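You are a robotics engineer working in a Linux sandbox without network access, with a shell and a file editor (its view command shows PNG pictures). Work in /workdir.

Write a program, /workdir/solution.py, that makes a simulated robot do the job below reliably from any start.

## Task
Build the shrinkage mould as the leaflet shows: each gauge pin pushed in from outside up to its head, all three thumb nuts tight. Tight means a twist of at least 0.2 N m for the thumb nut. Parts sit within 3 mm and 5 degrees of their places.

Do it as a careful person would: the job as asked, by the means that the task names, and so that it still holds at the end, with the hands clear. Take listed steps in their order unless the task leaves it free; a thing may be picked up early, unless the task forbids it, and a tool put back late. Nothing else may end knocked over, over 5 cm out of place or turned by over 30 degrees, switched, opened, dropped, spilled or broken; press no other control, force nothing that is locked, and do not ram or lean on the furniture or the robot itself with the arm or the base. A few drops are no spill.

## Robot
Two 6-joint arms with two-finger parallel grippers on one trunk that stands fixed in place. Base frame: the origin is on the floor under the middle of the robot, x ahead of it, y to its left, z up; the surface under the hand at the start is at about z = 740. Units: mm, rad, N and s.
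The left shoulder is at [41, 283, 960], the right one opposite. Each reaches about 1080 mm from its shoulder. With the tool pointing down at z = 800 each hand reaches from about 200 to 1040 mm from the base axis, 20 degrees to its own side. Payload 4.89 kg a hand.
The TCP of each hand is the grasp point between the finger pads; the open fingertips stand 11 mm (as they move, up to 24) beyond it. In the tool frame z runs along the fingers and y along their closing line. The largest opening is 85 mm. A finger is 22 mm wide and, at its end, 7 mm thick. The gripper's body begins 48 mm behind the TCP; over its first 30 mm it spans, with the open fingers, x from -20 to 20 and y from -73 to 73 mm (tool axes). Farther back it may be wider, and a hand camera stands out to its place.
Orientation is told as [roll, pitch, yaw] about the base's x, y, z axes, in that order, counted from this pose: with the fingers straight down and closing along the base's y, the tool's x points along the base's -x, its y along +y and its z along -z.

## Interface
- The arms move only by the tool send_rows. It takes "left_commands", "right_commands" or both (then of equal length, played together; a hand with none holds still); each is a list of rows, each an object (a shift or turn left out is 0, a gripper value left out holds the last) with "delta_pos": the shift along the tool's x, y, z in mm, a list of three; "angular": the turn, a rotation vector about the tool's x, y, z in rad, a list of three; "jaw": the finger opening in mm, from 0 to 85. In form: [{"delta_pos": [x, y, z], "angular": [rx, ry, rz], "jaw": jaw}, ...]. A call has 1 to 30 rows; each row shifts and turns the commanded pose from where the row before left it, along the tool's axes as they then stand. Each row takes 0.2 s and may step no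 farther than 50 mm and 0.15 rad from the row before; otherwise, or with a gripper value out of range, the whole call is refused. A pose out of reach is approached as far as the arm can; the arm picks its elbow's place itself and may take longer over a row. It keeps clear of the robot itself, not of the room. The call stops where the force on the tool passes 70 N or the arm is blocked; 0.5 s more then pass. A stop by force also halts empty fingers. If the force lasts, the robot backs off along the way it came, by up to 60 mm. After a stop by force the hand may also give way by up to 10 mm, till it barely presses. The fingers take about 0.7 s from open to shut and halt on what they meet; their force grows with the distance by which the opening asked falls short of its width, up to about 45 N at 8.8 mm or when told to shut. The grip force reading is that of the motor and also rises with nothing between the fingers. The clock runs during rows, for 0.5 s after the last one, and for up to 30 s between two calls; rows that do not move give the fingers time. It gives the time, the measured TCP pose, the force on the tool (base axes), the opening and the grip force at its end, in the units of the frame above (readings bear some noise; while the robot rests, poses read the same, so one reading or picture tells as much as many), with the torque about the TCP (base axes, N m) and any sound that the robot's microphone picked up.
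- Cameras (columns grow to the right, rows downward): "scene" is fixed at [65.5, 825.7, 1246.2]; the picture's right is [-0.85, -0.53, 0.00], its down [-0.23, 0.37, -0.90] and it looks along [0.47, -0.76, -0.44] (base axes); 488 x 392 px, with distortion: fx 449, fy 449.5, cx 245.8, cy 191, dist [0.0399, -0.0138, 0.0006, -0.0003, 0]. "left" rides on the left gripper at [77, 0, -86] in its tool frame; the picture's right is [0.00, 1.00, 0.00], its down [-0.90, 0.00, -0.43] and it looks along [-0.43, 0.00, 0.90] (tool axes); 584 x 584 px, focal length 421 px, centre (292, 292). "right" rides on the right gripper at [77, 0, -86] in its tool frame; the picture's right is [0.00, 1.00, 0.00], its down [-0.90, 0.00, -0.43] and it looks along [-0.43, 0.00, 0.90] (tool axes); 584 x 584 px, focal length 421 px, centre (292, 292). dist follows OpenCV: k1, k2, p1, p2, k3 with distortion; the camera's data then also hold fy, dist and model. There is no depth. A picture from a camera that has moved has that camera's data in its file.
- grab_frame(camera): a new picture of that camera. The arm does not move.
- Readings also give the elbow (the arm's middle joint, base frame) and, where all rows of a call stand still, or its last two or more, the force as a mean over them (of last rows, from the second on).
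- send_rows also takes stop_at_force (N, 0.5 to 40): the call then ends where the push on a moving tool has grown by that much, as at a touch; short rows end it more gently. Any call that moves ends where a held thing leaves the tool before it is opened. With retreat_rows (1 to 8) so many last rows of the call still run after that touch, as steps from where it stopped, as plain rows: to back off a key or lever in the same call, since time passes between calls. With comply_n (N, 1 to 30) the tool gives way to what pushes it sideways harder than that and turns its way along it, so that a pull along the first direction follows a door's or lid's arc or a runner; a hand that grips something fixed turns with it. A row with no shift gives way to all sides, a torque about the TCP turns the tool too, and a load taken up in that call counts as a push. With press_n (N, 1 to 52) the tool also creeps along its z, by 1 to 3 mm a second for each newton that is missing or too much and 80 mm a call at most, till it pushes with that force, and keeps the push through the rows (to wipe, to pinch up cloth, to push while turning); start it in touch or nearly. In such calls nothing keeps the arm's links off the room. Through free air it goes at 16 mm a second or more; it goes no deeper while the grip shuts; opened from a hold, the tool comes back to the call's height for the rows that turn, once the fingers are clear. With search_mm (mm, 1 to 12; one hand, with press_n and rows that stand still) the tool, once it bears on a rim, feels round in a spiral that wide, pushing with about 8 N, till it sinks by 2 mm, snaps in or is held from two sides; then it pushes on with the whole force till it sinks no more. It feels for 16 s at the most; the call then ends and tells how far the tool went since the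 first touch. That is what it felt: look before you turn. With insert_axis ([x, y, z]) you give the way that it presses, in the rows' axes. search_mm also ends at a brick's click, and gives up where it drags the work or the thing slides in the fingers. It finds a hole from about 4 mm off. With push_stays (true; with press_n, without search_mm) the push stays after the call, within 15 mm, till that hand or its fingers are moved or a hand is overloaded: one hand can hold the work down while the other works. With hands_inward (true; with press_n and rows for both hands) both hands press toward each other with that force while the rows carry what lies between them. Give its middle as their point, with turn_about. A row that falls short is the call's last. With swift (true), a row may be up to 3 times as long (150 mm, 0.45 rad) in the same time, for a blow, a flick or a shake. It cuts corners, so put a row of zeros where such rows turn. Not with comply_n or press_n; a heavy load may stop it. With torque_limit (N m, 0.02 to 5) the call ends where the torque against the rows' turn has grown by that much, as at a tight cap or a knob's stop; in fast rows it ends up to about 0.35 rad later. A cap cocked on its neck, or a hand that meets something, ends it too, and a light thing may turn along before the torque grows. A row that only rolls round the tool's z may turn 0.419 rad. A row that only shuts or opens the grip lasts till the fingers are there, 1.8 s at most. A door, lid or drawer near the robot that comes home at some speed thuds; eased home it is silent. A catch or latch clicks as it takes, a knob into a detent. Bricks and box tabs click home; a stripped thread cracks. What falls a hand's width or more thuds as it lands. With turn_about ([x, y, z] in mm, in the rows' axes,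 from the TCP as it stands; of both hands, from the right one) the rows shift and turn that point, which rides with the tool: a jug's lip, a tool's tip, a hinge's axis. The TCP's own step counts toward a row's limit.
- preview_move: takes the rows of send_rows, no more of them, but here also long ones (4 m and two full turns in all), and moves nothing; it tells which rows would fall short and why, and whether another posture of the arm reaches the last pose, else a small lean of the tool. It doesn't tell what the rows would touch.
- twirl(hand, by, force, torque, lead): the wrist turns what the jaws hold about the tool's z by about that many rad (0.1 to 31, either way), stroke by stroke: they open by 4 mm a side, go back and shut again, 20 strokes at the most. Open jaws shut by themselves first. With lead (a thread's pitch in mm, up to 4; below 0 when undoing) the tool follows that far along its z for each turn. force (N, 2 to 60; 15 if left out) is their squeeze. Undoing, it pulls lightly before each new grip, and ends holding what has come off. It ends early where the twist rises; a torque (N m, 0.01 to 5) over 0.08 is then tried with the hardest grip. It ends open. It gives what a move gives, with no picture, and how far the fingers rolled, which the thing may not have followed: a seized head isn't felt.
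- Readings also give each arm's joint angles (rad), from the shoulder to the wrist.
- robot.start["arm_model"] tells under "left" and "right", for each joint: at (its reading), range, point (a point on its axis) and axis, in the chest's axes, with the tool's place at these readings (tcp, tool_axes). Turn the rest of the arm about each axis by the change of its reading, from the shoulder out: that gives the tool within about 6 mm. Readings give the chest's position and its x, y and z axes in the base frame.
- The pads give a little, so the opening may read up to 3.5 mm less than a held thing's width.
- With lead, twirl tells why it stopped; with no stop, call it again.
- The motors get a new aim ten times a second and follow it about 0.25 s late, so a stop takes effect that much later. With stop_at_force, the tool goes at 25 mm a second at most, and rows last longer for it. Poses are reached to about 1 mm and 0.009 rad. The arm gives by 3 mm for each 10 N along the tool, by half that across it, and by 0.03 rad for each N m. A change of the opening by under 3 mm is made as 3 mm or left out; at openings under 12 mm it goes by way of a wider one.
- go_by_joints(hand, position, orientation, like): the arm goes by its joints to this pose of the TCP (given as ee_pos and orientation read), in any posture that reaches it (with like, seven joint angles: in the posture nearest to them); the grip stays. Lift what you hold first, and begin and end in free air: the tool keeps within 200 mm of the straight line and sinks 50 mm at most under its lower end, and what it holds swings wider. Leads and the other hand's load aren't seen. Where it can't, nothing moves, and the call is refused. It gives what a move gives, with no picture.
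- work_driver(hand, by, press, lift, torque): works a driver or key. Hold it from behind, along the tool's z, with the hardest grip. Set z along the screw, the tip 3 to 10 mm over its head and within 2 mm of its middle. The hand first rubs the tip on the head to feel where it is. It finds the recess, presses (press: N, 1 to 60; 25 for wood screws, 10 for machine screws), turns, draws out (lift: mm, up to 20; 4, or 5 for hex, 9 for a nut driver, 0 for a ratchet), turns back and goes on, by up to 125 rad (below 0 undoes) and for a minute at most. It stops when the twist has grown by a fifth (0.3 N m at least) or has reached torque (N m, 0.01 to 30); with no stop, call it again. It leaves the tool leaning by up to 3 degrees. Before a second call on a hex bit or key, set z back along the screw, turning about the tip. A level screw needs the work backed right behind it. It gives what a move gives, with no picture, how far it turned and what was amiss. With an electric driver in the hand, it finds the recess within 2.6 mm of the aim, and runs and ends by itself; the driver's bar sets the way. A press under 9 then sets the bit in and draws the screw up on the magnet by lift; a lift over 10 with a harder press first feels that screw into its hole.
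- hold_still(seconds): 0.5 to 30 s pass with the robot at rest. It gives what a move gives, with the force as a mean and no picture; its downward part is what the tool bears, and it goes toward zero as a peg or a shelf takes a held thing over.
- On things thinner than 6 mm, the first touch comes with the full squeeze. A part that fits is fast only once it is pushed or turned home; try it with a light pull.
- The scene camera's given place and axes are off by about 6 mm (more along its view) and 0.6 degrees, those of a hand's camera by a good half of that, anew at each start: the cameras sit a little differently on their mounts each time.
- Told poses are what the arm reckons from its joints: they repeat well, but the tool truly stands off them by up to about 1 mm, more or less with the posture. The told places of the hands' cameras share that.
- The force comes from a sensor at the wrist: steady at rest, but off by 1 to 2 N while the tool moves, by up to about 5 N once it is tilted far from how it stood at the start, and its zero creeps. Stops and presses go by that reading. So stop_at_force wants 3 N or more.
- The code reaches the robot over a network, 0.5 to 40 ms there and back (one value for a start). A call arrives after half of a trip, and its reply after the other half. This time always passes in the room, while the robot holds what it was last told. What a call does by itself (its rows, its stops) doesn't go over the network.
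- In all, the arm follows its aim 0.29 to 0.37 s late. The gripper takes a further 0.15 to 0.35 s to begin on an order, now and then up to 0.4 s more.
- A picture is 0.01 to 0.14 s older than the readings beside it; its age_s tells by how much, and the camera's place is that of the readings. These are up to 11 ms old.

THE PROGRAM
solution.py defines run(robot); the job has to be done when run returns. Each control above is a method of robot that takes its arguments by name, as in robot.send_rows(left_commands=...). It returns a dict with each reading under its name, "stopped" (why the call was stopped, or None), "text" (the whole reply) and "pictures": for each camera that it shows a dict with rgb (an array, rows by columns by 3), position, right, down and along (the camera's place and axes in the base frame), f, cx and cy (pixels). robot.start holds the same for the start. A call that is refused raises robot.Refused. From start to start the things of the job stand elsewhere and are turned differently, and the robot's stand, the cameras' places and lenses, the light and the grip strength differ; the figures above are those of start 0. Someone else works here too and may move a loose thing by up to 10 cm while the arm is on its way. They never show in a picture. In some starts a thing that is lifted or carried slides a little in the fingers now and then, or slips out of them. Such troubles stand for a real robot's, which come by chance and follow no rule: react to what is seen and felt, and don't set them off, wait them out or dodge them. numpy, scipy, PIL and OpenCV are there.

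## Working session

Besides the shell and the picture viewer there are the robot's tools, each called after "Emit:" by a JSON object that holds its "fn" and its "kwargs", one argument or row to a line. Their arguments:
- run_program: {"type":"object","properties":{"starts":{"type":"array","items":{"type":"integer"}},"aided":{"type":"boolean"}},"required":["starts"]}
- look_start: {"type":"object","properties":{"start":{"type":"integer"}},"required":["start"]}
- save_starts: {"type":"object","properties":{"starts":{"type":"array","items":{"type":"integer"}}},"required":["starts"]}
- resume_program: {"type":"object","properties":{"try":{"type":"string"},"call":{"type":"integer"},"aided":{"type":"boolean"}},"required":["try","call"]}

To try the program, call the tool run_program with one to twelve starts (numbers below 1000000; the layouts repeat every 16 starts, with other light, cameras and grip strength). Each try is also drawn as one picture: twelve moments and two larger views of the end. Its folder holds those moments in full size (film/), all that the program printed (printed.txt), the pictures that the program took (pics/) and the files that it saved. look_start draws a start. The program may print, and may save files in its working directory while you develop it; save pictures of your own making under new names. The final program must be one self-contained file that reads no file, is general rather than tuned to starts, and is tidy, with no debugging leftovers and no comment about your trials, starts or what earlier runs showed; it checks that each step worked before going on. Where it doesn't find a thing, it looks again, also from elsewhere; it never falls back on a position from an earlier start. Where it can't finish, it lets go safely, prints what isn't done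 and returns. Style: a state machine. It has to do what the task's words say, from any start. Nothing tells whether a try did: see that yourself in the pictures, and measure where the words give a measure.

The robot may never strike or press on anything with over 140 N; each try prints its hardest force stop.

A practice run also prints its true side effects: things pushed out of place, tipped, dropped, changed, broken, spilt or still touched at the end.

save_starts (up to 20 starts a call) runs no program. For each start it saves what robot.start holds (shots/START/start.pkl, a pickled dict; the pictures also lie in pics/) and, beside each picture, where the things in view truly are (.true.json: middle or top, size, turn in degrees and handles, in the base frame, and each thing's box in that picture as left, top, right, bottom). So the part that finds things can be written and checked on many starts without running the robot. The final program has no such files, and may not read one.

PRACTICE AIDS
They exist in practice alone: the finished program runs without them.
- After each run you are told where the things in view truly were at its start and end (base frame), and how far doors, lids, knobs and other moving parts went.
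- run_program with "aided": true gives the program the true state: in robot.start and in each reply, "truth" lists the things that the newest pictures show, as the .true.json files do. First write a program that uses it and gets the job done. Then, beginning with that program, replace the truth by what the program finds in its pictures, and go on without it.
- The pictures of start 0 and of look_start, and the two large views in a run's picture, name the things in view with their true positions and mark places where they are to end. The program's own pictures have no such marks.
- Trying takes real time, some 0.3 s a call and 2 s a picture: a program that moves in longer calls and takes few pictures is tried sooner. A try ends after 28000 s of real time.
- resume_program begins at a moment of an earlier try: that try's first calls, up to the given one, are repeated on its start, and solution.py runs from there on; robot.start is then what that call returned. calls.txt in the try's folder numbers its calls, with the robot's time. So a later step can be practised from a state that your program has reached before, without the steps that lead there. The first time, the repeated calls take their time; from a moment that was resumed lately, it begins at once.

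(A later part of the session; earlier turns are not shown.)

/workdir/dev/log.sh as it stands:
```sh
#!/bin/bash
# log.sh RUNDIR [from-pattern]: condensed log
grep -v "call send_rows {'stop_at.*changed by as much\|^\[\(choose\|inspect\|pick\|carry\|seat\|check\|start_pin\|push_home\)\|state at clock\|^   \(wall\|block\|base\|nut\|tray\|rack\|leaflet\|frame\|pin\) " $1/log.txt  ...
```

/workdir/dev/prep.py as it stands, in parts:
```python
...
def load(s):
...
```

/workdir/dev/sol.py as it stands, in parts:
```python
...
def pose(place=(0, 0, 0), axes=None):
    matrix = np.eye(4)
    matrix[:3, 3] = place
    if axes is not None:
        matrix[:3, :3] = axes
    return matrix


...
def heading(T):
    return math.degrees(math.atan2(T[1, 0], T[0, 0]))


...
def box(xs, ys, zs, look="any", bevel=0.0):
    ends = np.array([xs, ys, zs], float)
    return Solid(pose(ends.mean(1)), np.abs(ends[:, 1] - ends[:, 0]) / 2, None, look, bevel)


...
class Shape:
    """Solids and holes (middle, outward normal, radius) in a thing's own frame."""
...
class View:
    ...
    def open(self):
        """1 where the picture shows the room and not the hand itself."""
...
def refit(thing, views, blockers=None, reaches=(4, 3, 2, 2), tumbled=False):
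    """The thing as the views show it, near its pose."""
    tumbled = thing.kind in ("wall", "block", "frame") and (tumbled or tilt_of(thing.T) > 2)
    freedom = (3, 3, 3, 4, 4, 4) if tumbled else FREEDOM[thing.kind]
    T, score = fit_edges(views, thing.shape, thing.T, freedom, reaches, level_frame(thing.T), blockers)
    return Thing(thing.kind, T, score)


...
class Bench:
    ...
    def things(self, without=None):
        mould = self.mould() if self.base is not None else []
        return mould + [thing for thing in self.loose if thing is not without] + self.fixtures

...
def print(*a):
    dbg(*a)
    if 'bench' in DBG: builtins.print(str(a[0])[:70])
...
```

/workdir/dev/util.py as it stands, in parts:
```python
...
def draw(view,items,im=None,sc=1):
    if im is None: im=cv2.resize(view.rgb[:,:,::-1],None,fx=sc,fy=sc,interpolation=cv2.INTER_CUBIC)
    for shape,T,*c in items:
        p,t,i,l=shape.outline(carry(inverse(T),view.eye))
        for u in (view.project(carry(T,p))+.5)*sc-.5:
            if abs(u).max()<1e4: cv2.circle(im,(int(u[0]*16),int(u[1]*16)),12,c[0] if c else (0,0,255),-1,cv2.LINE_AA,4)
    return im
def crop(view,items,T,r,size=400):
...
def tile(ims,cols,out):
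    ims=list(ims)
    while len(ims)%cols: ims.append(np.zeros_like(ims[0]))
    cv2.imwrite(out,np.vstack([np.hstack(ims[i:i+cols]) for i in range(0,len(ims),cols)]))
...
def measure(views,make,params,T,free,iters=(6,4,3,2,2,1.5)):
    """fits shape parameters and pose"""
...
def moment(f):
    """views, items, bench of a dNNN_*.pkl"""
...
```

```bash
cd /workdir && grep -h "twirl\|stroke" runs/010_start20/log.txt runs/010_start24/log.txt runs/010_start21/log.txt | cut -c1-330 | head -50
```

```text
   call twirl {'hand': 'left', 'by': 31, 'torque': 0.35, 'lead': 1.25} None [ 0.7  0.4 -0.4] 39.2 | fingers rolled: 20.42 / strokes: 7
   twirled [-0.25  0.55  5.27] [ 0.7  0.4 -0.4] rise -0.8
   call twirl {'hand': 'left', 'by': 31, 'torque': 0.35, 'lead': 1.25} None [ 0.6  0.  -0.1] 40.2 | fingers rolled: 15.708 / strokes: 6
   twirled [-0.38  0.61  4.47] [ 0.6  0.  -0.1] rise 2.2
   call twirl {'hand': 'left', 'by': 31, 'torque': 0.35, 'lead': 1.25} the twist at the wrist rose to the torque asked for [ 0.4  0.6 -0.3] 39.9 | fingers rolled: 1.78 / strokes: 3 / stopped: the twist at the wrist rose to the torque asked for
   twirled [-0.6   0.52  6.06] [ 0.4  0.6 -0.3] rise 2.6
   call twirl {'hand': 'left', 'by': 31, 'torque': 0.35, 'lead': 1.25} None [ 0.   0.5 -0.2] 40.9 | fingers rolled: 20.595 / strokes: 7
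   twirled [0.37 0.16 4.26] [ 0.   0.5 -0.2] rise 0.6
   call twirl {'hand': 'left', 'by': 31, 'torque': 0.35, 'lead': 1.25} None [ 0.4  0.3 -0.5] 41.3 | fingers rolled: 15.708 / strokes: 6
   twirled [0.22 0.31 4.26] [ 0.4  0.3 -0.5] rise 2.7
   call twirl {'hand': 'left', 'by': 31, 'torque': 0.35, 'lead': 1.25} the twist at the wrist rose to the torque asked for [ 0.1  0.7 -0.3] 40.9 | fingers rolled: 2.234 / strokes: 4 / stopped: the twist at the wrist rose to the torque asked for
   twirled [0.86 0.23 6.46] [ 0.1  0.7 -0.3] rise 3.0
   call twirl {'hand': 'left', 'by': 31, 'torque': 0.35, 'lead': 1.25} None [0.3 0.6 0.1] 40.9 | fingers rolled: 20.595 / strokes: 7
   twirled [0.95 0.92 4.52] [0.3 0.6 0.1] rise 0.5
   call twirl {'hand': 'left', 'by': 31, 'torque': 0.35, 'lead': 1.25} None [ 0.5  0.2 -0.2] 41.3 | fingers rolled: 15.708 / strokes: 6
   twirled [0.69 0.65 5.81] [ 0.5  0.2 -0.2] rise 2.7
   call twirl {'hand': 'left', 'by': 31, 'torque': 0.35, 'lead': 1.25} the twist at the wrist rose to the torque asked for [0.6 0.3 0.1] 40.9 | fingers rolled: 2.234 / strokes: 3 / stopped: the twist at the wrist rose to the torque asked for
   twirled [0.54 0.61 6.91] [0.6 0.3 0.1] rise 1.2
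   call twirl {'hand': 'left', 'by': 31, 'torque': 0.35, 'lead': 1.25} None [-0.1  0.  -0.3] 40.0 | fingers rolled: 17.104 / strokes: 6
   twirled [-0.54  0.57  9.57] [-0.1  0.  -0.3] rise -3.7
   call twirl {'hand': 'left', 'by': 31, 'torque': 0.35, 'lead': 1.25} None [ 0.  -0.2 -0.2] 41.1 | fingers rolled: 15.708 / strokes: 6
   twirled [-0.4   0.73  7.17] [ 0.  -0.2 -0.2] rise -2.2
   call twirl {'hand': 'left', 'by': 31, 'torque': 0.35, 'lead': 1.25} None [-0.2 -0.6 -0.4] 40.3 | fingers rolled: 12.584 / strokes: 7
   twirled [-0.38  0.51  5.17] [-0.2 -0.6 -0.4] rise -0.1
   call twirl {'hand': 'left', 'by': 31, 'torque': 0.35, 'lead': 1.25} the twist at the wrist rose to the torque asked for [-0.2  0.1 -0.4] 40.0 | fingers rolled: 0.576 / strokes: 2 / stopped: the twist at the wrist rose to the torque asked for
   twirled [-0.56  0.42  6.37] [-0.2  0.1 -0.4] rise 2.0
   call twirl {'hand': 'left', 'by': 31, 'torque': 0.35, 'lead': 1.25} None [ 0.6 -0.3 -0.7] 40.7 | fingers rolled: 17.104 / strokes: 6
   twirled [-0.54 -0.04  5.31] [ 0.6 -0.3 -0.7] rise 0.4
   call twirl {'hand': 'left', 'by': 31, 'torque': 0.35, 'lead': 1.25} None [-0.3 -0.5 -0.3] 41.1 | fingers rolled: 15.708 / strokes: 6
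   twirled [-1.44 -0.47  5.3 ] [-0.3 -0.5 -0.3] rise 2.1
   call twirl {'hand': 'left', 'by': 31, 'torque': 0.35, 'lead': 1.25} the twist at the wrist rose to the torque asked for [ 0.  -0.1 -0.5] 40.7 | fingers rolled: 8.727 / strokes: 8 / stopped: the twist at the wrist rose to the torque asked for
   twirled [-0.73 -0.28  6.8 ] [ 0.  -0.1 -0.5] rise 1.9
   call twirl {'hand': 'left', 'by': 31, 'torque': 0.35, 'lead': 1.25} None [ 0.5  0.  -0.2] 40.7 | fingers rolled: 17.279 / strokes: 7
   twirled [-0.49 -0.28  5.67] [ 0.5  0.  -0.2] rise 0.0
   call twirl {'hand': 'left', 'by': 31, 'torque': 0.35, 'lead': 1.25} None [ 0.4 -0.6  0. ] 41.1 | fingers rolled: 15.882 / strokes: 6
   twirled [-0.32 -0.26  5.87] [ 0.4 -0.6  0. ] rise 1.6
   call twirl {'hand': 'left', 'by': 31, 'torque': 0.35, 'lead': 1.25} None [ 0.3 -0.9  0.1] 40.3 | fingers rolled: 8.325 / strokes: 7
   twirled [-0.77 -0.21  6.57] [ 0.3 -0.9  0.1] rise 1.4
   call twirl {'hand': 'left', 'by': 31, 'torque': 0.35, 'lead': 1.25} the twist at the wrist rose to the torque asked for [ 0.4 -0.6 -0.3] 40.0 | fingers rolled: 0.471 / strokes: 2 / stopped: the twist at the wrist rose to the torque asked for
   twirled [-0.42 -0.4   7.37] [ 0.4 -0.6 -0.3] rise 0.9
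   call twirl {'hand': 'left', 'by': 31, 'torque': 0.35, 'lead': 1.25} None [ 1.1  1.2 -0.1] 41.3 | fingers rolled: 17.279 / strokes: 7
   twirled [0.85 0.91 4.44] [ 1.1  1.2 -0.1] rise 0.5
   call twirl {'hand': 'left', 'by': 31, 'torque': 0.35, 'lead': 1.25} None [1.  1.2 0. ] 41.3 | fingers rolled: 15.708 / strokes: 6
   twirled [0.86 0.92 5.75] [1.  1.2 0. ] rise 2.8
   call twirl {'hand': 'left', 'by': 31, 'torque': 0.35, 'lead': 1.25} None [ 0.5  1.2 -0.4] 40.8 | fingers rolled: 12.566 / strokes: 7
   twirled [1.11 0.93 6.25] [ 0.5  1.2 -0.4] rise 1.4
   call twirl {'hand': 'left', 'by': 31, 'torque': 0.35, 'lead': 1.25} None [0.8 1.  0. ] 40.1 | fingers rolled: 15.708 / strokes: 6
   twirled [0.39 1.69 9.05] [0.8 1.  0. ] rise 0.9
   call twirl {'hand': 'left', 'by': 31, 'torque': 0.35, 'lead': 1.25} None [0.8 0.9 0.4] 41.3 | fingers rolled: 12.566 / strokes: 5
   twirled [0.73 0.82 8.84] [0.8 0.9 0.4] rise -1.8
```

```bash
cd /workdir && grep -n "stroke \|arcs\|tighten\|twirled\|TROUBLE" runs/010_start30/log.txt | cut -c1-200 | awk 'NR<=110' | tail -95
```

```text
683:   stroke None [ 0.2 -0.4 -1. ] [0.01 0.05 0.02] 26.4
684:   stroke None [ 1.8 -1.3 -0.5] [0.05 0.04 0.02] 26.4
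685:   stroke None [ 1.5 -1.1 -1.2] [0.05 0.06 0.04] 26.7
686:   stroke None [ 0.9 -0.3 -0.6] [0.   0.07 0.03] 26.4
687:   stroke None [ 1.1  2.7 -0.9] [0.1  0.06 0.03] 26.4
688:   stroke None [-2.8  0.7 -0.8] [0.05 0.12 0.03] 26.7
689:   stroke None [-2.1  0.9 -0.8] [0.   0.25 0.02] 26.7
690:   stroke None [ 1.9  2.7 -0.5] [0.05 0.11 0.01] 26.1
691:   stroke None [ 1.4 -0.5 -0.6] [-0.01  0.09  0.04] 26.7
692:   stroke None [ 2.1 -0.7 -1. ] [0.01 0.18 0.02] 26.7
693:   stroke None [ 0.  -0.1 -0.8] [0.11 0.07 0.01] 26.1
694:   stroke None [ 1.6  2.  -0.6] [0.12 0.14 0.  ] 26.7
695:   twirled [-0.24 -0.65  8.52] [ 0.8 -0.3 -1.1] rise -1.7
696:   arcs 5 7
697:   stroke None [ 0.4 -1.  -0.8] [0.04 0.05 0.04] 26.7
698:   stroke None [ 0.4 -0.6 -0.9] [0.04 0.05 0.04] 26.1
699:   stroke None [ 1.1 -0.6 -0.4] [0.03 0.12 0.03] 26.7
700:   stroke None [ 1.4 -0.3  2. ] [0.08 0.12 0.02] 26.7
701:   stroke None [ 0.2  0.  -0.8] [0.01 0.16 0.01] 26.1
702:   stroke None [-3.9  1.7 -0.4] [0.08 0.07 0.01] 26.7
703:   stroke None [-4.  -1.6 -0.7] [-0.05  0.07  0.01] 26.7
704:   stroke None [-0.6 -3.1 -0.7] [-0.06  0.06  0.01] 26.1
705:   stroke None [ 0.7 -0.6 -0.5] [0.01 0.11 0.01] 26.7
706:   stroke None [ 1.7 -3.8 -1. ] [0.03 0.21 0.01] 26.7
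707:   stroke None [-3.2  1.1 -1.1] [ 0.08  0.1  -0.01] 26.1
708:   stroke None [-2.6  1.3  0.4] [0.13 0.14 0.01] 26.7
709:   stroke None [-4.9 -1.7 -0.7] [0.01 0.18 0.  ] 26.7
710:   twirled [-0.62 -0.01  7.81] [ 1.6 -0.8 -1.7] rise -2.3
711:   arcs 5 7
712:   stroke None [ 0.9 -0.2 -0.8] [0.   0.16 0.01] 26.4
713:   stroke None [ 0.5 -3.3 -0.8] [0.01 0.15 0.  ] 26.7
714:   stroke None [ 1.1 -3.4  0. ] [0.03 0.12 0.  ] 26.7
715:   stroke None [-5.2  1.6 -1.2] [0.02 0.01 0.01] 26.1
716:   stroke None [-1.6 -2.6  0.3] [-0.06  0.32  0.  ] 26.7
717:   stroke None [-0.5 -5.7 -1.1] [-0.1   0.14  0.01] 26.7
718:   stroke None [-2.9 -1.  -0.4] [0.04 0.21 0.15] 26.7
719:   stroke None [-0.4 -0.7 -1.2] [0.03 0.07 0.17] 26.7
720:   stroke None [ 0.5  0.  -0.4] [0.   0.14 0.16] 26.7
721:   stroke None [ 0.1  0.  -1.2] [0.01 0.15 0.14] 26.7
722:   stroke None [ 0.  -0.4  0.3] [0.03 0.14 0.18] 26.7
723:   stroke None [ 0.2 -0.2 -1.3] [0.07 0.09 0.18] 26.7
724:   stroke None [ 0.3 -3.3  1.3] [0.04 0.22 0.09] 26.7
725:   twirled [-0.21  0.24  8.4 ] [ 0.7 -1.  -1.5] rise -2.3
726:   arcs 5 7
727:   stroke None [ 0.3  0.2 -0.9] [0.03 0.17 0.19] 26.7
728:   stroke None [-0.3 -2.  -0.8] [0.04 0.21 0.16] 26.7
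729:   stroke None [ 1.4 -0.8 -0.2] [0.1  0.14 0.18] 26.7
730:   stroke None [ 0.2 -0.2 -0.7] [0.04 0.1  0.18] 26.7
731:   stroke None [-3.6  1.2 -1.2] [0.03 0.16 0.13] 26.7
732:   stroke None [ 0.8  0.5 -1.6] [-0.02  0.21  0.16] 26.7
733:   stroke None [-3.2 -0.2 -0.6] [-0.03  0.29  0.17] 26.7
734:   stroke None [-2.1 -1.3 -0.4] [0.01 0.36 0.15] 26.7
735:   stroke None [ 1.3  0.4 -1. ] [0.04 0.17 0.17] 26.7
736:   stroke None [-0.6 -1.9 -1.2] [-0.08  0.16  0.16] 26.7
737:   stroke None [-0.7  0.2 -0.7] [-0.02  0.14  0.18] 26.7
738:   stroke None [ 0.8  0.4 -1.2] [-0.04  0.19  0.19] 26.7
739:   stroke None [ 1.4 -0.6  1. ] [0.07 0.16 0.19] 26.7
740:   twirled [ 0.67 -0.24  8.42] [ 1.2 -0.8 -1.5] rise -2.3
741:   arcs 5 7
742:   stroke None [-2.5 -0.6 -0.4] [-0.04  0.2   0.21] 26.7
743:   stroke None [ 0.3  0.  -0.8] [0.01 0.15 0.21] 26.7
744:   stroke None [ 0.6  1.2 -1.4] [-0.04  0.11  0.19] 26.7
745:   stroke None [ 0.7 -0.5 -1.3] [0.05 0.08 0.22] 26.7
746:   stroke None [ 0.4  0.5 -1.1] [0.11 0.13 0.19] 26.7
747:   stroke None [0.8 0.1 0.7] [-0.03  0.18  0.2 ] 26.7
748:   stroke None [ 1.1 -0.1 -1.3] [-0.02  0.19  0.2 ] 26.4
749:   stroke None [-2.5 -0.6 -0.8] [-0.01  0.26  0.2 ] 26.4
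750:   stroke None [-2.1 -1.3  0.2] [0.04 0.4  0.17] 26.4
751:   stroke None [-2.3 -0.5 -1.2] [0.02 0.21 0.19] 26.4
752:   stroke None [-3.  -0.8 -0.5] [0.04 0.29 0.2 ] 26.4
753:   stroke None [-0.3 -1.2 -1.3] [-0.01  0.23  0.23] 26.4
754:   stroke None [ 0.4 -0.6 -0.7] [0.09 0.26 0.23] 26.4
755:   twirled [-1.06 -0.86  8.11] [ 1.5 -0.8 -1.3] rise -2.4
756:   arcs 5 7
757:   stroke None [ 0.4 -0.7 -1. ] [0.12 0.17 0.24] 26.4
758:   stroke None [ 0.4 -0.2  1.2] [0.06 0.14 0.26] 26.4
759:   stroke None [ 0.7 -0.5 -1.3] [0.07 0.13 0.25] 26.4
760:   stroke None [-3.9  1.4 -0.9] [-0.01  0.13  0.17] 26.4
761:   stroke None [-3.2 -1.1 -1.3] [0.02 0.23 0.23] 26.4
762:   stroke None [-3.5 -0.4 -1. ] [0.05 0.17 0.23] 26.4
763:   stroke None [ 0.5 -0.6 -1. ] [0.03 0.19 0.24] 26.4
764:   stroke None [-3.7 -0.9 -0.7] [0.01 0.26 0.22] 26.4
765:   stroke None [ 1.  -0.2 -0.7] [0.   0.2  0.24] 26.4
766:   stroke None [-4.1 -1.  -0.5] [-0.02  0.22  0.24] 26.4
767:   stroke None [ 0.7 -0.5 -0.8] [0.02 0.09 0.24] 26.4
768:   stroke None [-3.2  0.5 -1.2] [0.08 0.14 0.16] 26.4
769:   stroke None [-2.2 -0.6 -0.8] [0.11 0.26 0.22] 26.4
770:   twirled [-0.78  0.    8.81] [ 1.5 -0.5 -1.5] rise -2.3
771:   arcs 5 7
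772:   stroke None [ 0.8 -0.6 -1.7] [0.02 0.16 0.23] 26.4
773:   stroke None [-2.6  0.5 -1.5] [0.01 0.26 0.22] 26.4
774:   stroke None [-1.1 -1.6 -1.7] [0.04 0.2  0.23] 26.4
775:   stroke None [ 0.2 -0.3 -1.1] [0.03 0.15 0.23] 26.4
776:   stroke None [ 1.4 -1.1 -0.7] [0.12 0.17 0.23] 26.4
777:   stroke None [ 0.3 -0.5  0.7] [0.07 0.14 0.23] 26.4
```

```bash
cd /workdir && python3 -c "
import pickle
s=pickle.load(open('shots/0/start.pkl','rb'))
print(s['arm_model']['left']['range'], s['arm_model']['right']['range'])
"; dev/log.sh runs/010_start26 MOVE 220 | head -90
```

```text
[[-2.96706, 2.96706], [-1.65806, 1.95477], [0.0, 0.0], [0.03491, 2.86234], [-1.15192, 4.76475], [-2.96706, 2.96706], [-3.05433, 3.05433]] [[-2.96706, 2.96706], [-1.65806, 1.95477], [0.0, 0.0], [0.03491, 2.86234], [-1.15192, 4.76475], [-2.96706, 2.96706], [-3.05433, 3.05433]]
   MOVE right wall at [ 877. -435.  760.] -> ('wall', 0) cost 1.8 grip 0.0 open 26 held [ 0.   0.  17.5] lean 0/0 cpu 28
@d001   seen 0.82 [0.48 0.3  0.48] yaw -0.04 rise -0.3 z 20.3
   MOVE right wall at [ 877. -434.  760.] -> ('wall', 0) cost 0.4 grip 0.0 open 26 held [ 0.   0.  17.5] lean 0/0 cpu 28
   width 10.1 [-0.2  0.3  0.6] [0.24 0.06 0.11]
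   call send_rows {} stopped in row 6 (right hand): the held thing left the tool; the commanded pose is now the measured one [-0.1  0.1  0.4] 0.0 | right joints allow a turn about the tool's z of: [5.061, -0.873] / stopp
pick: the wall slipped out of the fingers
TROUBLE right [ 877.55 -434.75  832.55] 0.0 156.3
[recover]
[search]
   not seen again wall [ 724.62 -361.68  767.84] 0.83 0.0
   found wall 0.85 [ 876.54 -435.18  759.56] [0. 0. 1.] yaw 106 []
   filled? ('wall', 0) 0.00 [0. 0. 0.] [0. 0. 0. 0. 0.]
   filled? ('wall', 1) 0.00 [0. 0. 0.] [0. 0. 0. 0. 0.]
   filled? ('wall', 2) 0.00 [0. 0. 0.] [0. 0. 0. 0. 0.]
   filled? ('wall', 3) 0.00 [0. 0. 0.] [0. 0. 0. 0. 0.]
      fallen? wall 0.43 0.83 [ 724.64 -361.7   767.82] [-0.  0.  1.] -0.2
      fallen? wall 0.42 0.61 [ 724.11 -365.13  767.82] [-0.  0.  1.] -3.7
      fallen? wall 0.41 0.53 [ 722.76 -374.29  767.82] [ 0. -0.  1.] -4.9
      fallen? wall 0.40 0.55 [ 723.64 -368.35  767.82] [ 0. -0.  1.] -4.9
      fallen? wall 0.40 0.83 [ 724.64 -361.69  767.85] [ 0. -0.  1.] -0.2
      fallen? wall 0.40 0.59 [ 721.97 -351.26  769.05] [ 0.   -0.22  0.98] -6.3
      fallen? wall 0.38 0.56 [ 727.07 -344.99  767.82] [ 0. -0.  1.] -0.2
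      fallen? wall 0.38 0.54 [ 723.01 -372.63  767.81] [-0.  0.  1.] -4.9
      fallen? wall 0.37 0.55 [ 719.54 -395.44  767.9 ] [-0.  0.  1.] -4.9
      fallen? wall 0.37 0.55 [ 718.59 -401.85  767.93] [-0.  0.  1.] -5.0
      fallen? wall 0.37 0.57 [ 730.42 -322.51  767.73] [ 0. -0.  1.] -0.3
      fallen? wall 0.37 0.40 [ 723.16 -374.72  770.9 ] [-0.1  -0.02  0.99] -5.6
   found wall 0.83 [ 724.64 -361.69  767.85] [ 0. -0.  1.] yaw 82 []
@d002   MOVE right wall at [ 877. -435.  760.] -> ('wall', 0) cost 1.1 grip 0.0 open 26 held [ 0.   0.  17.5] lean 0/0 cpu 34
@d003   seen 0.82 [0.11 0.25 0.08] yaw -0.04 rise -0.0 z 19.7
   MOVE right wall at [ 877. -435.  760.] -> ('wall', 0) cost 0.4 grip 0.0 open 26 held [ 0.   0.  17.5] lean 0/0 cpu 34
   width 10.1 [-0.3 -0.6  1. ] [-0.08  0.07  0.11]
   in hand 0.84 [ 0.05 -0.12 -0.22] [-0.04 -0.22 -0.02]
@d004   mould 0.74 [ 0.17  0.01 -0.  ] -0.00
   rest [0.08 0.15 0.28] [ 0.5 -0.3  1.4]
   clock 213
@d005   filled? ('wall', 0) 0.96 [ 0.06 -0.15 -0.  ] [0.96 0.8  0.62 0.41 0.35]
   MOVE right wall at [ 725. -362.  768.] -> ('wall', 1) cost 1.0 grip 0.0 open 26 held [ 0.   0.  17.5] lean 0/0 cpu 35
@d006   seen 0.89 [ 0.21 -0.15  0.13] yaw -0.05 rise -0.2 z 28.0
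   MOVE right wall at [ 725. -362.  768.] -> ('wall', 1) cost 0.3 grip 0.0 open 26 held [ 0.   0.  17.5] lean 0/0 cpu 35
   width 10.1 [-2.1  0.8  1.5] [-0.17 -0.4   0.28]
   call send_rows {} stopped in row 6 (right hand): the held thing left the tool; the commanded pose is now the measured one [-0.2 -0.3  0.2] 0.0 | right joints allow a turn about the tool's z of: [4.538, -1.396] / stopp
pick: the wall slipped out of the fingers
TROUBLE right [ 724.95 -361.58  850.06] 0.0 228.5
[recover]
[search]
   found wall 0.85 [ 725.53 -361.91  768.73] [-0. -0.  1.] yaw 82 []
@d007   MOVE right wall at [ 726. -362.  769.] -> ('wall', 1) cost 0.7 grip 0.0 open 26 held [ 0.   0.  17.5] lean 0/0 cpu 39
@d008   seen 0.90 [ 0.32 -0.11 -0.36] yaw -0.09 rise -0.3 z 28.4
   MOVE right wall at [ 726. -362.  768.] -> ('wall', 1) cost 0.3 grip 0.0 open 26 held [ 0.   0.  17.5] lean 0/0 cpu 39
   width 10.1 [-1.8  0.2  1. ] [0.15 0.14 0.51]
   call send_rows {} stopped in row 7 (right hand): the held thing left the tool; the commanded pose is now the measured one [-0.5 -0.3  0.3] 0.0 | right joints allow a turn about the tool's z of: [4.538, -1.396] / stopp
pick: the wall slipped out of the fingers
TROUBLE right [ 726.46 -362.06  867.88] 0.0 267.4
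[recover]
[search]
   found wall 0.85 [ 730.28 -362.93  768.42] [-0. -0.  1.] yaw 81 []
@d009   MOVE right wall at [ 730. -363.  768.] -> ('wall', 1) cost 1.1 grip 0.0 open 26 held [ 0.   0.  17.5] lean 0/0 cpu 43
@d010   seen 0.88 [ 0.32  0.11 -0.2 ] yaw -0.07 rise -0.3 z 28.2
   MOVE right wall at [ 731. -363.  768.] -> ('wall', 1) cost 0.3 grip 0.0 open 26 held [ 0.   0.  17.5] lean 0/0 cpu 44
   width 10.1 [-0.1  0.1  1.2] [-0.01  0.24 -0.3 ]
   call send_rows {} stopped in row 17 (right hand): the held thing left the tool; the commanded pose is now the measured one [-0.3  0.   0.3] 0.0 | right joints allow a turn about the tool's z of: [3.142, -2.793] / stop
carry: the wall slipped out of the fingers
TROUBLE right [ 662.25 -175.69  867.72] 0.0 317.0
[recover]
[search]
   filled? ('wall', 1) 0.04 [-0.09  0.   -0.  ] [0.04 0.03 0.04 0.05 0.05]
   filled? ('wall', 2) 0.04 [-0.11 -0.02  0.  ] [0.04 0.05 0.03 0.03 0.03]
   filled? ('wall', 3) 0.11 [0.01 0.06 7.  ] [0.05 0.05 0.11 0.04 0.07]
      fallen? wall 0.58 0.77 [ 693.58 -232.96  745.18] [ 0.01  1.   -0.01] -0.6
      fallen? wall 0.52 0.71 [ 691.26 -232.61  745.97] [0.01 1.   0.01] -0.3
      fallen? wall 0.49 0.76 [ 693.6  -232.98  745.15] [ 0.01  1.   -0.02] -0.7
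      fallen? wall 0.47 0.77 [ 693.54 -232.95  745.22] [-0.01  1.    0.01] -0.6
      fallen? wall 0.44 0.63 [ 692.72 -233.87  743.48] [0.03 1.   0.03] -5.0
      fallen? wall 0.39 0.70 [ 691.23 -232.58  746.03] [0.01 1.   0.01] -0.2
      fallen? wall 0.39 0.55 [ 714.77 -233.38  745.49] [-0.    1.    0.01] 0.1
      fallen? wall 0.38 0.46 [ 689.66 -233.28  748.35] [-0.05  1.    0.  ] -1.2
      fallen? wall 0.36 0.77 [ 693.57 -232.93  745.24] [ 0.    1.   -0.01] -0.5
      fallen? wall 0.35 0.48 [ 689.03 -228.03  753.55] [0.03 1.   0.02] 0.8
      fallen? wall 0.35 0.55 [ 648.94 -231.78  745.48] [0.   1.   0.01] -8.8
      fallen? wall 0.34 0.56 [ 652.18 -231.85  745.51] [0.   1.   0.02] -7.9
   found wall 0.77 [ 693.57 -232.93  745.24] [ 0.    1.   -0.01] yaw 179 []
@d011   MOVE right wall at [ 694. -233.  745.] -> [656.  26. 859.] cost 11.0 grip 10.0 open 56 held [24.   0.  36.7] lean 1/45 cpu 56
@d012   seen 0.93 [ 0.18  0.07 -0.29] yaw 0.03 rise 0.2 z 5.0
   MOVE right wall at [ 694. -233.  745.] -> [656.  26. 859.] cost 10.5 grip 10.0 open 56 held [24.   0.  36.7] lean 1/45 cpu 58
   width 0.0 [-0.2 -0.3  1.1] [ 0.23  0.59 -0.4 ]
pick: the fingers did not shut on the wall
TROUBLE right [ 718.1  -232.4   781.26] 56.8 366.6
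[recover]
[search]
```

```bash
cd /workdir && ls runs/010_start26/state_0* | head -8; cat > /tmp/a.py <<'E'
import sys; sys.path.insert(0,'/workdir/dev')
from util import *
views,items,b=moment('runs/010_start26/d012_inspect.pkl')
for t in b.things(): print(t.kind,t.place,heading(t.T))
tile([draw(v,[(t.shape,t.T) for t in b.things() if t.kind in('rack','base','wall')],sc=1.3) for v in views],2,'/tmp/a.png')
E
python3 /tmp/a.py
```

```text
runs/010_start26/state_0111.pkl
runs/010_start26/state_0174.pkl
runs/010_start26/state_0213.pkl
runs/010_start26/state_0250.pkl
runs/010_start26/state_0291.pkl
runs/010_start26/state_0338.pkl
runs/010_start26/state_0445.pkl
runs/010_start26/state_0490.pkl
base [637.74 -79.53 740.  ] -2.6656261878890235
wall [ 634.26 -154.45  776.  ] -2.6656261878890235
frame [640.16 160.18 739.5 ] -92.04457227585735
nut [836.59 204.71 754.84] -69.67747722963209
nut [856.02 331.92 753.59] -103.84714485703759
nut [538.66 355.46 753.93] 23.979658007584206
pin [ 596.46 -643.55  747.5 ] 40.35163093654585
pin [ 537.92 -418.21  747.5 ] -9.292506615532744
pin [657.64 320.7  747.5 ] 70.30604495899462
pin [539.34 414.46 747.5 ] -162.8027139192067
pin [427.09 147.75 747.5 ] -94.37278834062073
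pin [ 473.73 -294.9   755.5 ] -34.233619911301226
wall [ 669.63 -390.56  768.  ] 89.9322456895093
wall [ 640.67 -354.77  768.09] 87.45870297757284
block [ 710.35 -579.57  760.39] 140.90651009725357
block [ 555.88 -250.66  760.33] 123.29144272938856
block [ 556.08 -512.27  759.97] 27.688106380732872
block [450.45 -80.44 760.02] 24.602372753384977
block [ 488.88 -552.26  760.06] 5.865511971818312
block [ 792.86 -147.2   759.5 ] 107.49268377181139
wall [ 693.57 -232.93  745.24] 178.54389808774548
leaflet [873.   -84.79 740.  ] -7.971309911861896
rack [ 692.24 -391.14  740.  ] 90.0355868940449
tray [ 456.27 -345.38  740.  ] -92.19697601058431
tray [469.33 207.03 740.  ] 90.1896486685874
```

View /tmp/a.png

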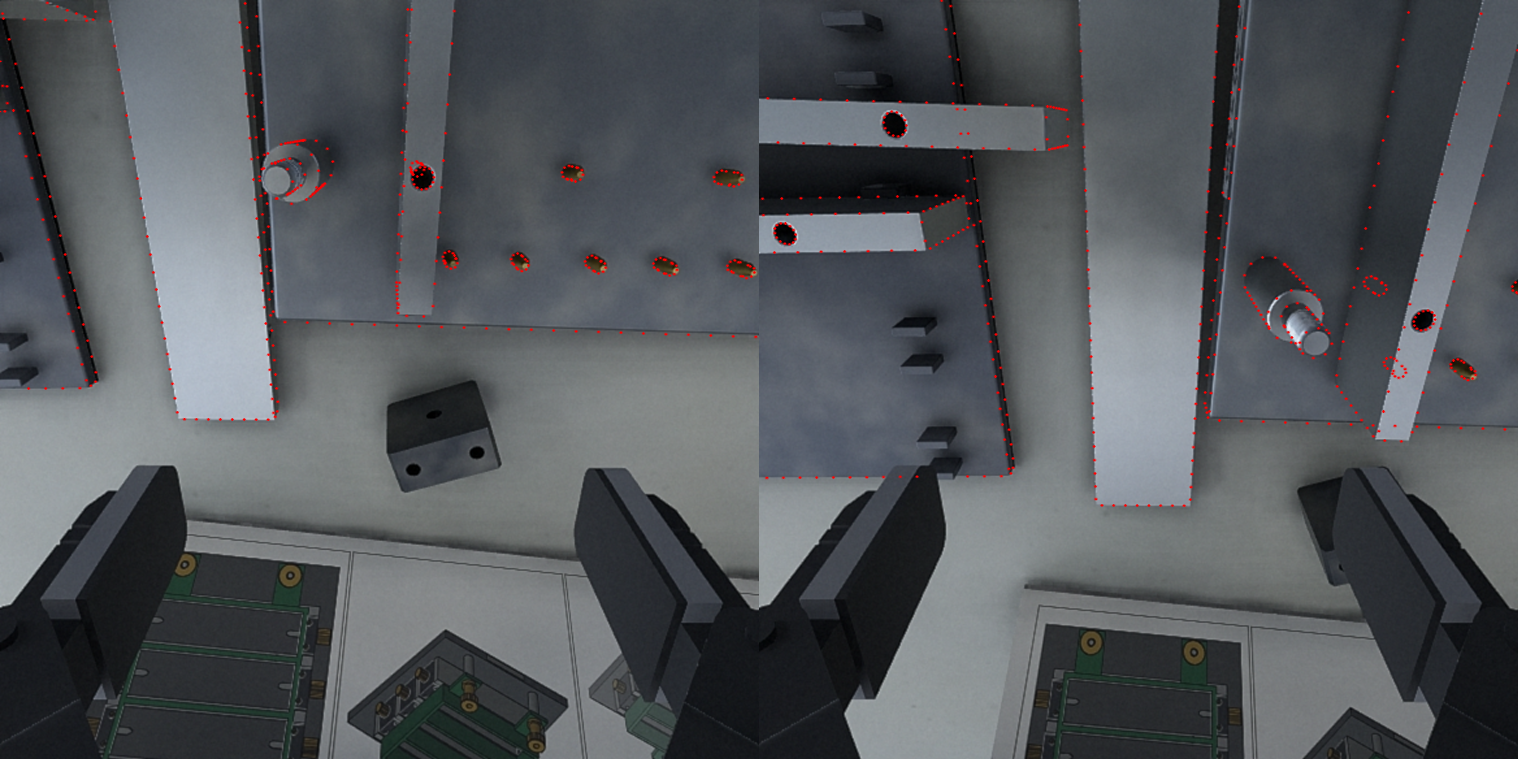

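```bash
cd /workdir && for d in runs/009* runs/010*; do [ -f $d/log.txt ] && echo "$d lifts $(head -1500 $d/log.txt | grep -c '^   width [1-9]') slips $(head -1500 $d/log.txt | grep -c 'slipped out') slid $(head -1500 $d/log.txt| grep -c 'has slid') :: $(head -1500 $d/log.txt | grep 'slipped out' | sed 's/: the /:/; s/ slipped.*//' | tr '\n' ' ')"; done; dev/log.sh runs/010_start16 MOVE 200 | grep -v "fallen?\|filled?" | head -60
```

```text
runs/009_start1 lifts 25 slips 2 slid 0 :: carry:nut carry:nut 
runs/009_start2 lifts 28 slips 0 slid 2 :: 
runs/009_start3 lifts 23 slips 1 slid 0 :: pick:wall 
runs/009_start6 lifts 35 slips 5 slid 2 :: carry:block pick:nut pick:nut pick:nut carry:nut 
runs/009_start7 lifts 25 slips 0 slid 0 :: 
runs/009_start9 lifts 24 slips 0 slid 0 :: 
runs/010_start16 lifts 3 slips 1 slid 0 :: pick:wall 
runs/010_start20 lifts 32 slips 6 slid 1 :: pick:wall pick:block pick:block pick:block carry:pin put_down:pin 
runs/010_start21 lifts 25 slips 0 slid 0 :: 
runs/010_start24 lifts 27 slips 3 slid 0 :: pick:wall carry:block carry:pin 
runs/010_start26 lifts 5 slips 4 slid 0 :: pick:wall pick:wall pick:wall carry:wall 
runs/010_start30 lifts 36 slips 0 slid 1 :: 
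   MOVE right wall at [ 697. -300.  768.] -> ('wall', 0) cost 1.5 grip 0.0 open 26 held [ 0.   0.  17.5] lean 0/0 cpu 23
@d001   seen 0.94 [0.51 0.31 0.37] yaw -0.03 rise -0.2 z 28.0
   MOVE right wall at [ 698. -300.  768.] -> ('wall', 0) cost 0.3 grip 0.0 open 26 held [ 0.   0.  17.5] lean 0/0 cpu 23
   width 10.1 [-2.5  0.2  0.3] [-0.13 -0.11  0.22]
   call send_rows {} stopped in row 7 (right hand): the held thing left the tool; the commanded pose is now the measured one [-0.4 -0.1  0. ] 0.0 | right joints allow a turn about the tool's z of: [4.
pick: the wall slipped out of the fingers
TROUBLE right [ 697.34 -299.99  867.92] 0.0 148.6
[recover]
[search]
   found wall 0.45 [ 692.01 -300.01  781.94] [ 0.01  1.   -0.02] yaw -94 []
@d002   MOVE right wall at [ 846. -342.  760.] -> ('wall', 0) cost 2.0 grip 0.0 open 26 held [ 0.   0.  17.5] lean 0/0 cpu 33
@d003   seen 0.71 [ 0.23  0.6  -0.73] yaw 0.03 rise -0.0 z 19.5
   MOVE right wall at [ 846. -342.  760.] -> ('wall', 0) cost 1.1 grip 0.0 open 26 held [ 0.   0.  17.5] lean 0/0 cpu 33
   width 10.1 [-0.8 -1.   1. ] [ 0.72 -0.2   0.02]
   in hand 0.88 [-0.2  -0.26  7.39] [-0.09  0.6   0.11]
@d004   mould 0.63 [-0.09  0.12  0.01] -0.01
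   rest [ 0.11 -0.59 -0.62] [-0.7 -0.1  2.6]
   clock 214
   MOVE right wall at [ 575. -309.  768.] -> ('wall', 1) cost 1.2 grip 0.0 open 26 held [ 0.   0.  17.5] lean 0/0 cpu 34
@d006   seen 0.93 [0.48 0.49 0.36] yaw -0.01 rise -0.2 z 28.0
   MOVE right wall at [ 576. -309.  768.] -> ('wall', 1) cost 0.3 grip 0.0 open 26 held [ 0.   0.  17.5] lean 0/0 cpu 34
   width 10.1 [-0.2  0.1  0.5] [-0.27  0.27 -0.07]
   in hand 0.87 [ 0.05 -0.33 -0.07] [-0.11 -0.01  0.03]
@d007   mould 0.67 [ 0.3   0.08 -0.02] -0.06
   rest [ 0.04 -0.29  0.02] [-1.1 -0.5  1.1]
   clock 245
   MOVE right wall at [ 692. -300.  782.] -> [704.  26. 859.] cost 11.6 grip 10.0 open 56 held [-24.    0.   36.7] lean 1/45 cpu 37
   not seen again wall [ 692.35 -299.44  781.83] 0.45 False
@d009inspect: the wall is not where it was
TROUBLE right [ 689.47 -323.01  855.24] 85.2 254.6
[recover]
[search]
   found pin 0.59 [ 524.74 -499.67  747.07] [-0.05  0.    1.  ] yaw 113 []
   found wall 0.47 [ 676.52 -298.46  766.62] [ 0.   -0.02  1.  ] yaw -94 []
@d010choose: no wall can be taken
TROUBLE right [ 641.79 -342.58  972.82] 85.2 274.1
[recover]
[search]
   found wall 0.54 [ 676.22 -299.59  768.48] [ 0.02 -0.02  1.  ] yaw -94 []
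@d011choose: no wall can be taken
TROUBLE right [ 625.94 -256.33  972.26] 85.2 304.9
[recover]
[search]
@d012choose: no wall can be taken
TROUBLE right [ 608.72 -265.72  972.35] 85.2 329.3
[recover]
[search]
   not seen again wall [ 675.29 -299.43  768.91] 0.46 0.592953085899353
@d013[survey]
   found wall 0.55 [ 675.21 -299.72  771.65] [-0.02 -0.    1.  ] yaw 86 []
choose: no wall can be taken
TROUBLE right [ 425.12 -564.65 1021.35] 85.2 411.0
[recover]
[search]
@d014choose: no wall can be taken
TROUBLE right [ 612.65 -307.28  977.15] 85.2 437.7
[recover]
[search]
   not seen again wall [ 674.55 -300.17  772.62] 0.49 0.0
   found wall 0.50 [ 676.76 -300.04  772.23] [-0.01 -0.11  0.99] yaw 86 []
```

```bash
cd /workdir && cat > /tmp/a.py <<'E'
import sys; sys.path.insert(0,'/workdir/dev')
from util import *
views,items,b=moment('runs/010_start16/d010_search.pkl')
rack=[t for t in b.fixtures if t.kind=='rack'][0]
print(rack.place,heading(rack.T), refit(rack,views).place)
rack=refit(rack,views)
def mk(p):
    a,y0,y1,h,X,Y1,Y2=p
    return Shape([box((x-a,x+a),(y+s*y0,y+s*y1),(8,h)) for x in(-X,X) for y in(-Y2,-Y1,Y1,Y2) for s in(-1,1)],step=2.0)
sh=mk([7,7,10,22,75,23,69])
tile([crop(v,[(sh,rack.T)],rack.T,120,800) for v in views],2,'/tmp/a.png')
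E
python3 /tmp/a.py
```

```text
[ 628.28 -295.5   740.  ] 85.88013880146663 [ 628.26 -295.45  740.  ]
```

View /tmp/a.png

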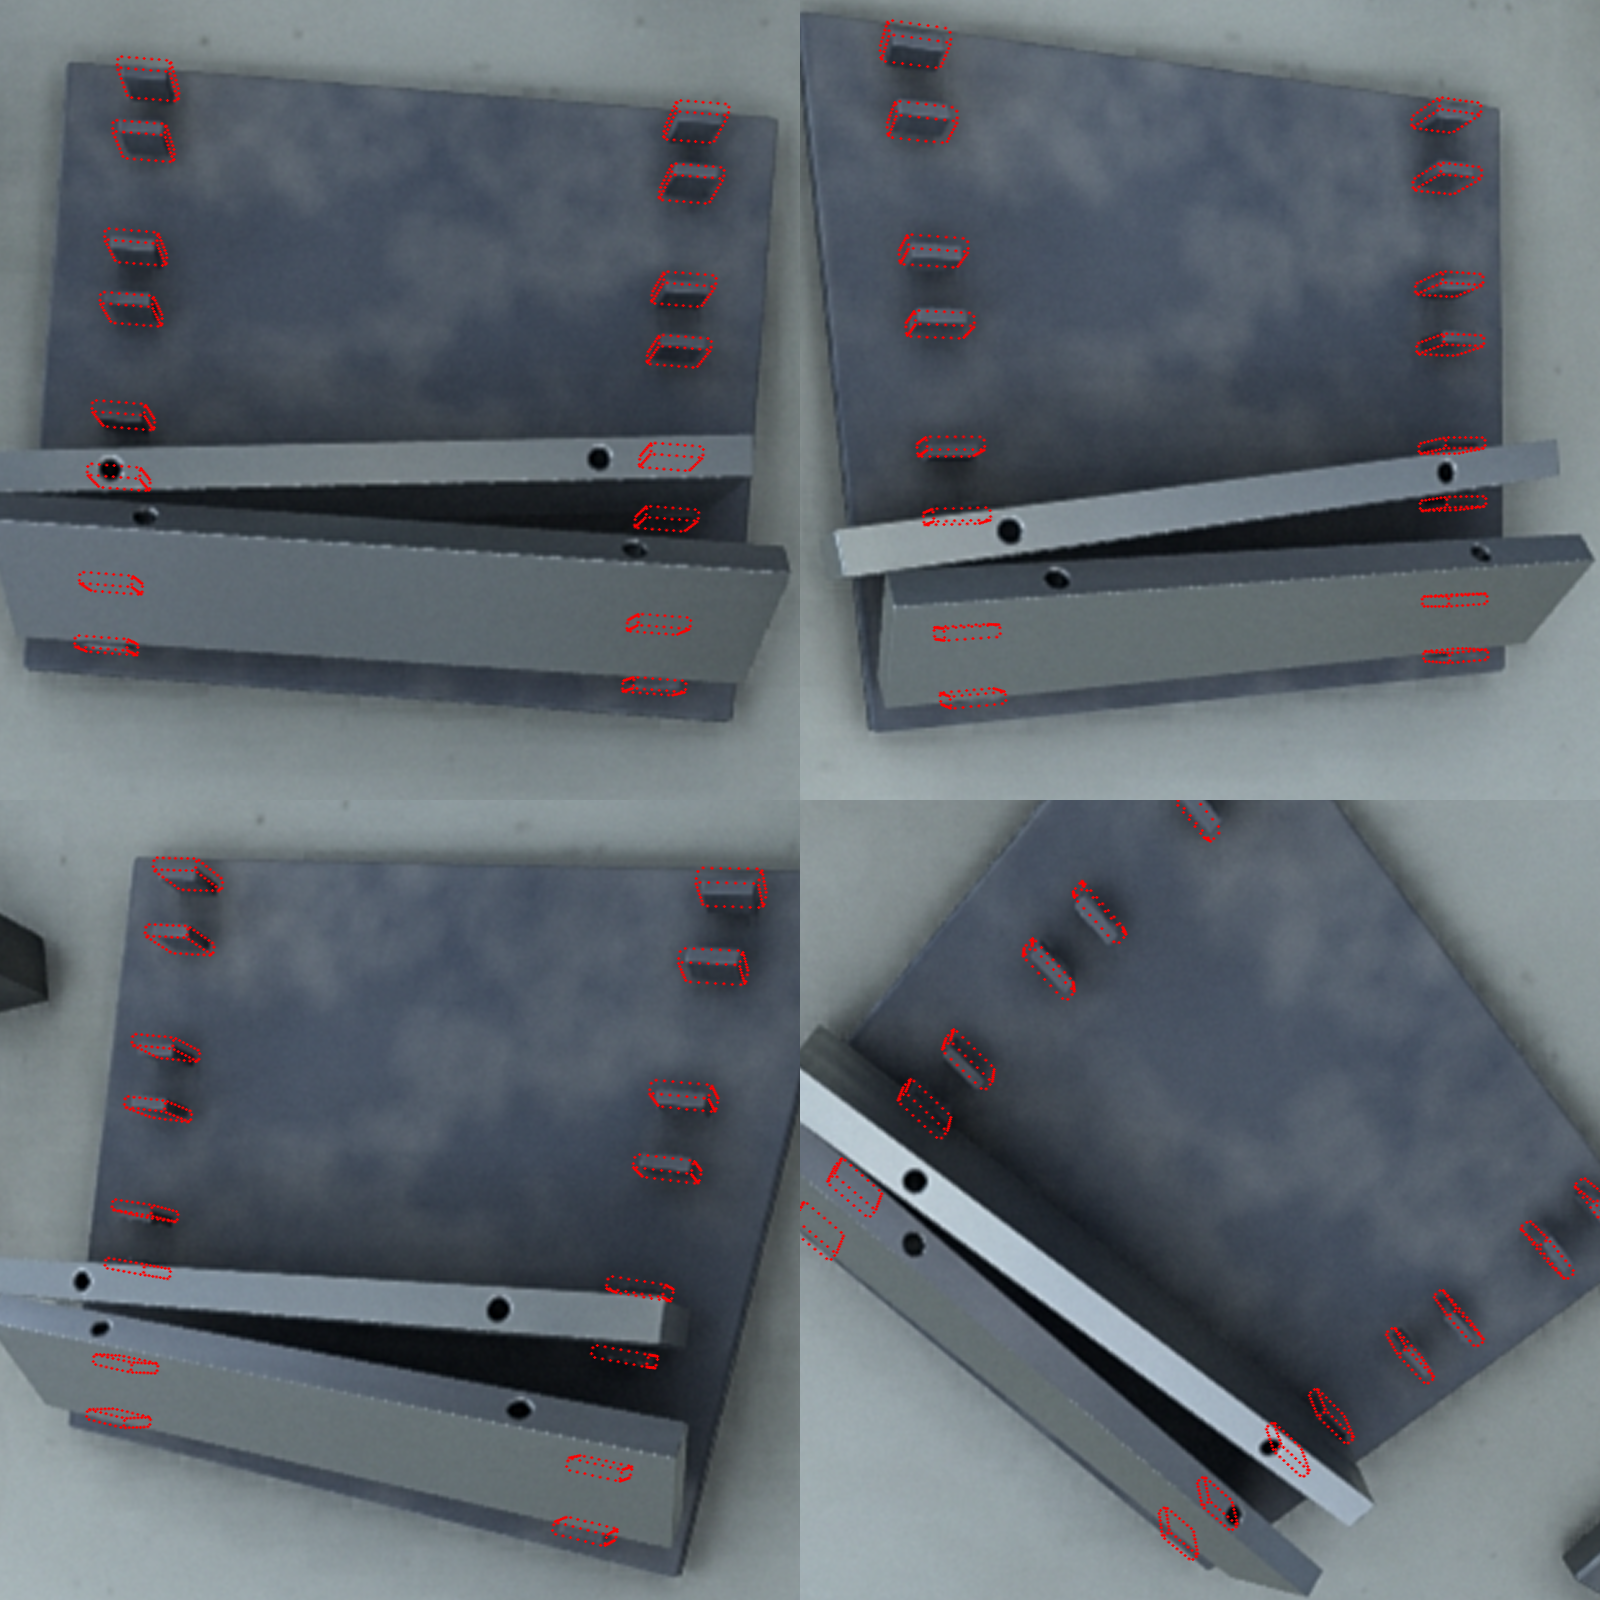

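```bash
cd /workdir && cat > /tmp/a.py <<'E'
import sys; sys.path.insert(0,'/workdir/dev')
from util import *
views,items,b=moment('runs/010_start16/d010_search.pkl')
rack=[t for t in b.fixtures if t.kind=='rack'][0]
rack=refit(rack,views)
for sg in (1,-1):
  def mk(p):
    a,y0,y1,h,X,Y1,Y2=p
    return Shape([box((x-a,x+a),(y+s*y0,y+s*y1),(8,h)) for x in(-X,X) for y in(sg*Y1,sg*Y2) for s in(-1,1)],step=1.5)
  p,T,s=measure(views,mk,[6,6.5,9.5,20,75,23,69],rack.T,(.3,.3,.1,0,0,.1),(3,2,2,1.5,1.5))
  print(p,s)
  if sg==1: tile([crop(v,[(mk(p),T)],T@pose((75,46,10)),45,500) for v in views],4,'/tmp/a.png')
E
python3 /tmp/a.py; grep -n "" runs/010_start21/calls.txt | sed -n 75,90p | cut -c1-200; grep "taken\|   width" runs/010_start21/log.txt | head -5; python3 -c "import mujoco" ; python3 -c "import pybullet"
```

```text
[ 5.77  5.71  8.86 19.71 75.02 22.79 68.88] 0.78311359817864
[ 5.77  5.85  8.48 20.3  74.93 22.78 69.92] 0.3813939561008985
75:75 158.7 s send_rows
76:76 165.4 s send_rows
77:77 167.9 s send_rows
78:78 167.9 s grab_frame
79:79 169.7 s send_rows
80:80 172.4 s send_rows
81:81 174.3 s send_rows
82:82 175.8 s send_rows
83:83 175.8 s grab_frame
84:84 181.3 s send_rows
85:85 185.4 s send_rows
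86:86 185.5 s grab_frame
87:87 187.0 s send_rows
88:88 187.0 s grab_frame
89:89 189.0 s send_rows
90:90 189.9 s send_rows
   width 10.1 [-1.2  0.6  0. ] [-0.31  0.2   0.4 ]
   width 10.1 [-0.6 -0.1  0.5] [ 0.11 -0.09 -0.  ]
   width 10.1 [-2.   0.   0.8] [-0.3  -0.29  0.27]
   width 10.1 [-1.5 -0.4  1. ] [0.1  0.15 0.08]
   width 18.0 [ 0.4 -0.5  0.8] [0.39 0.67 0.03]Traceback (most recent call last):
  File "<string>", line 1, in <module>
    import pybullet
ModuleNotFoundError: No module named 'pybullet'
```

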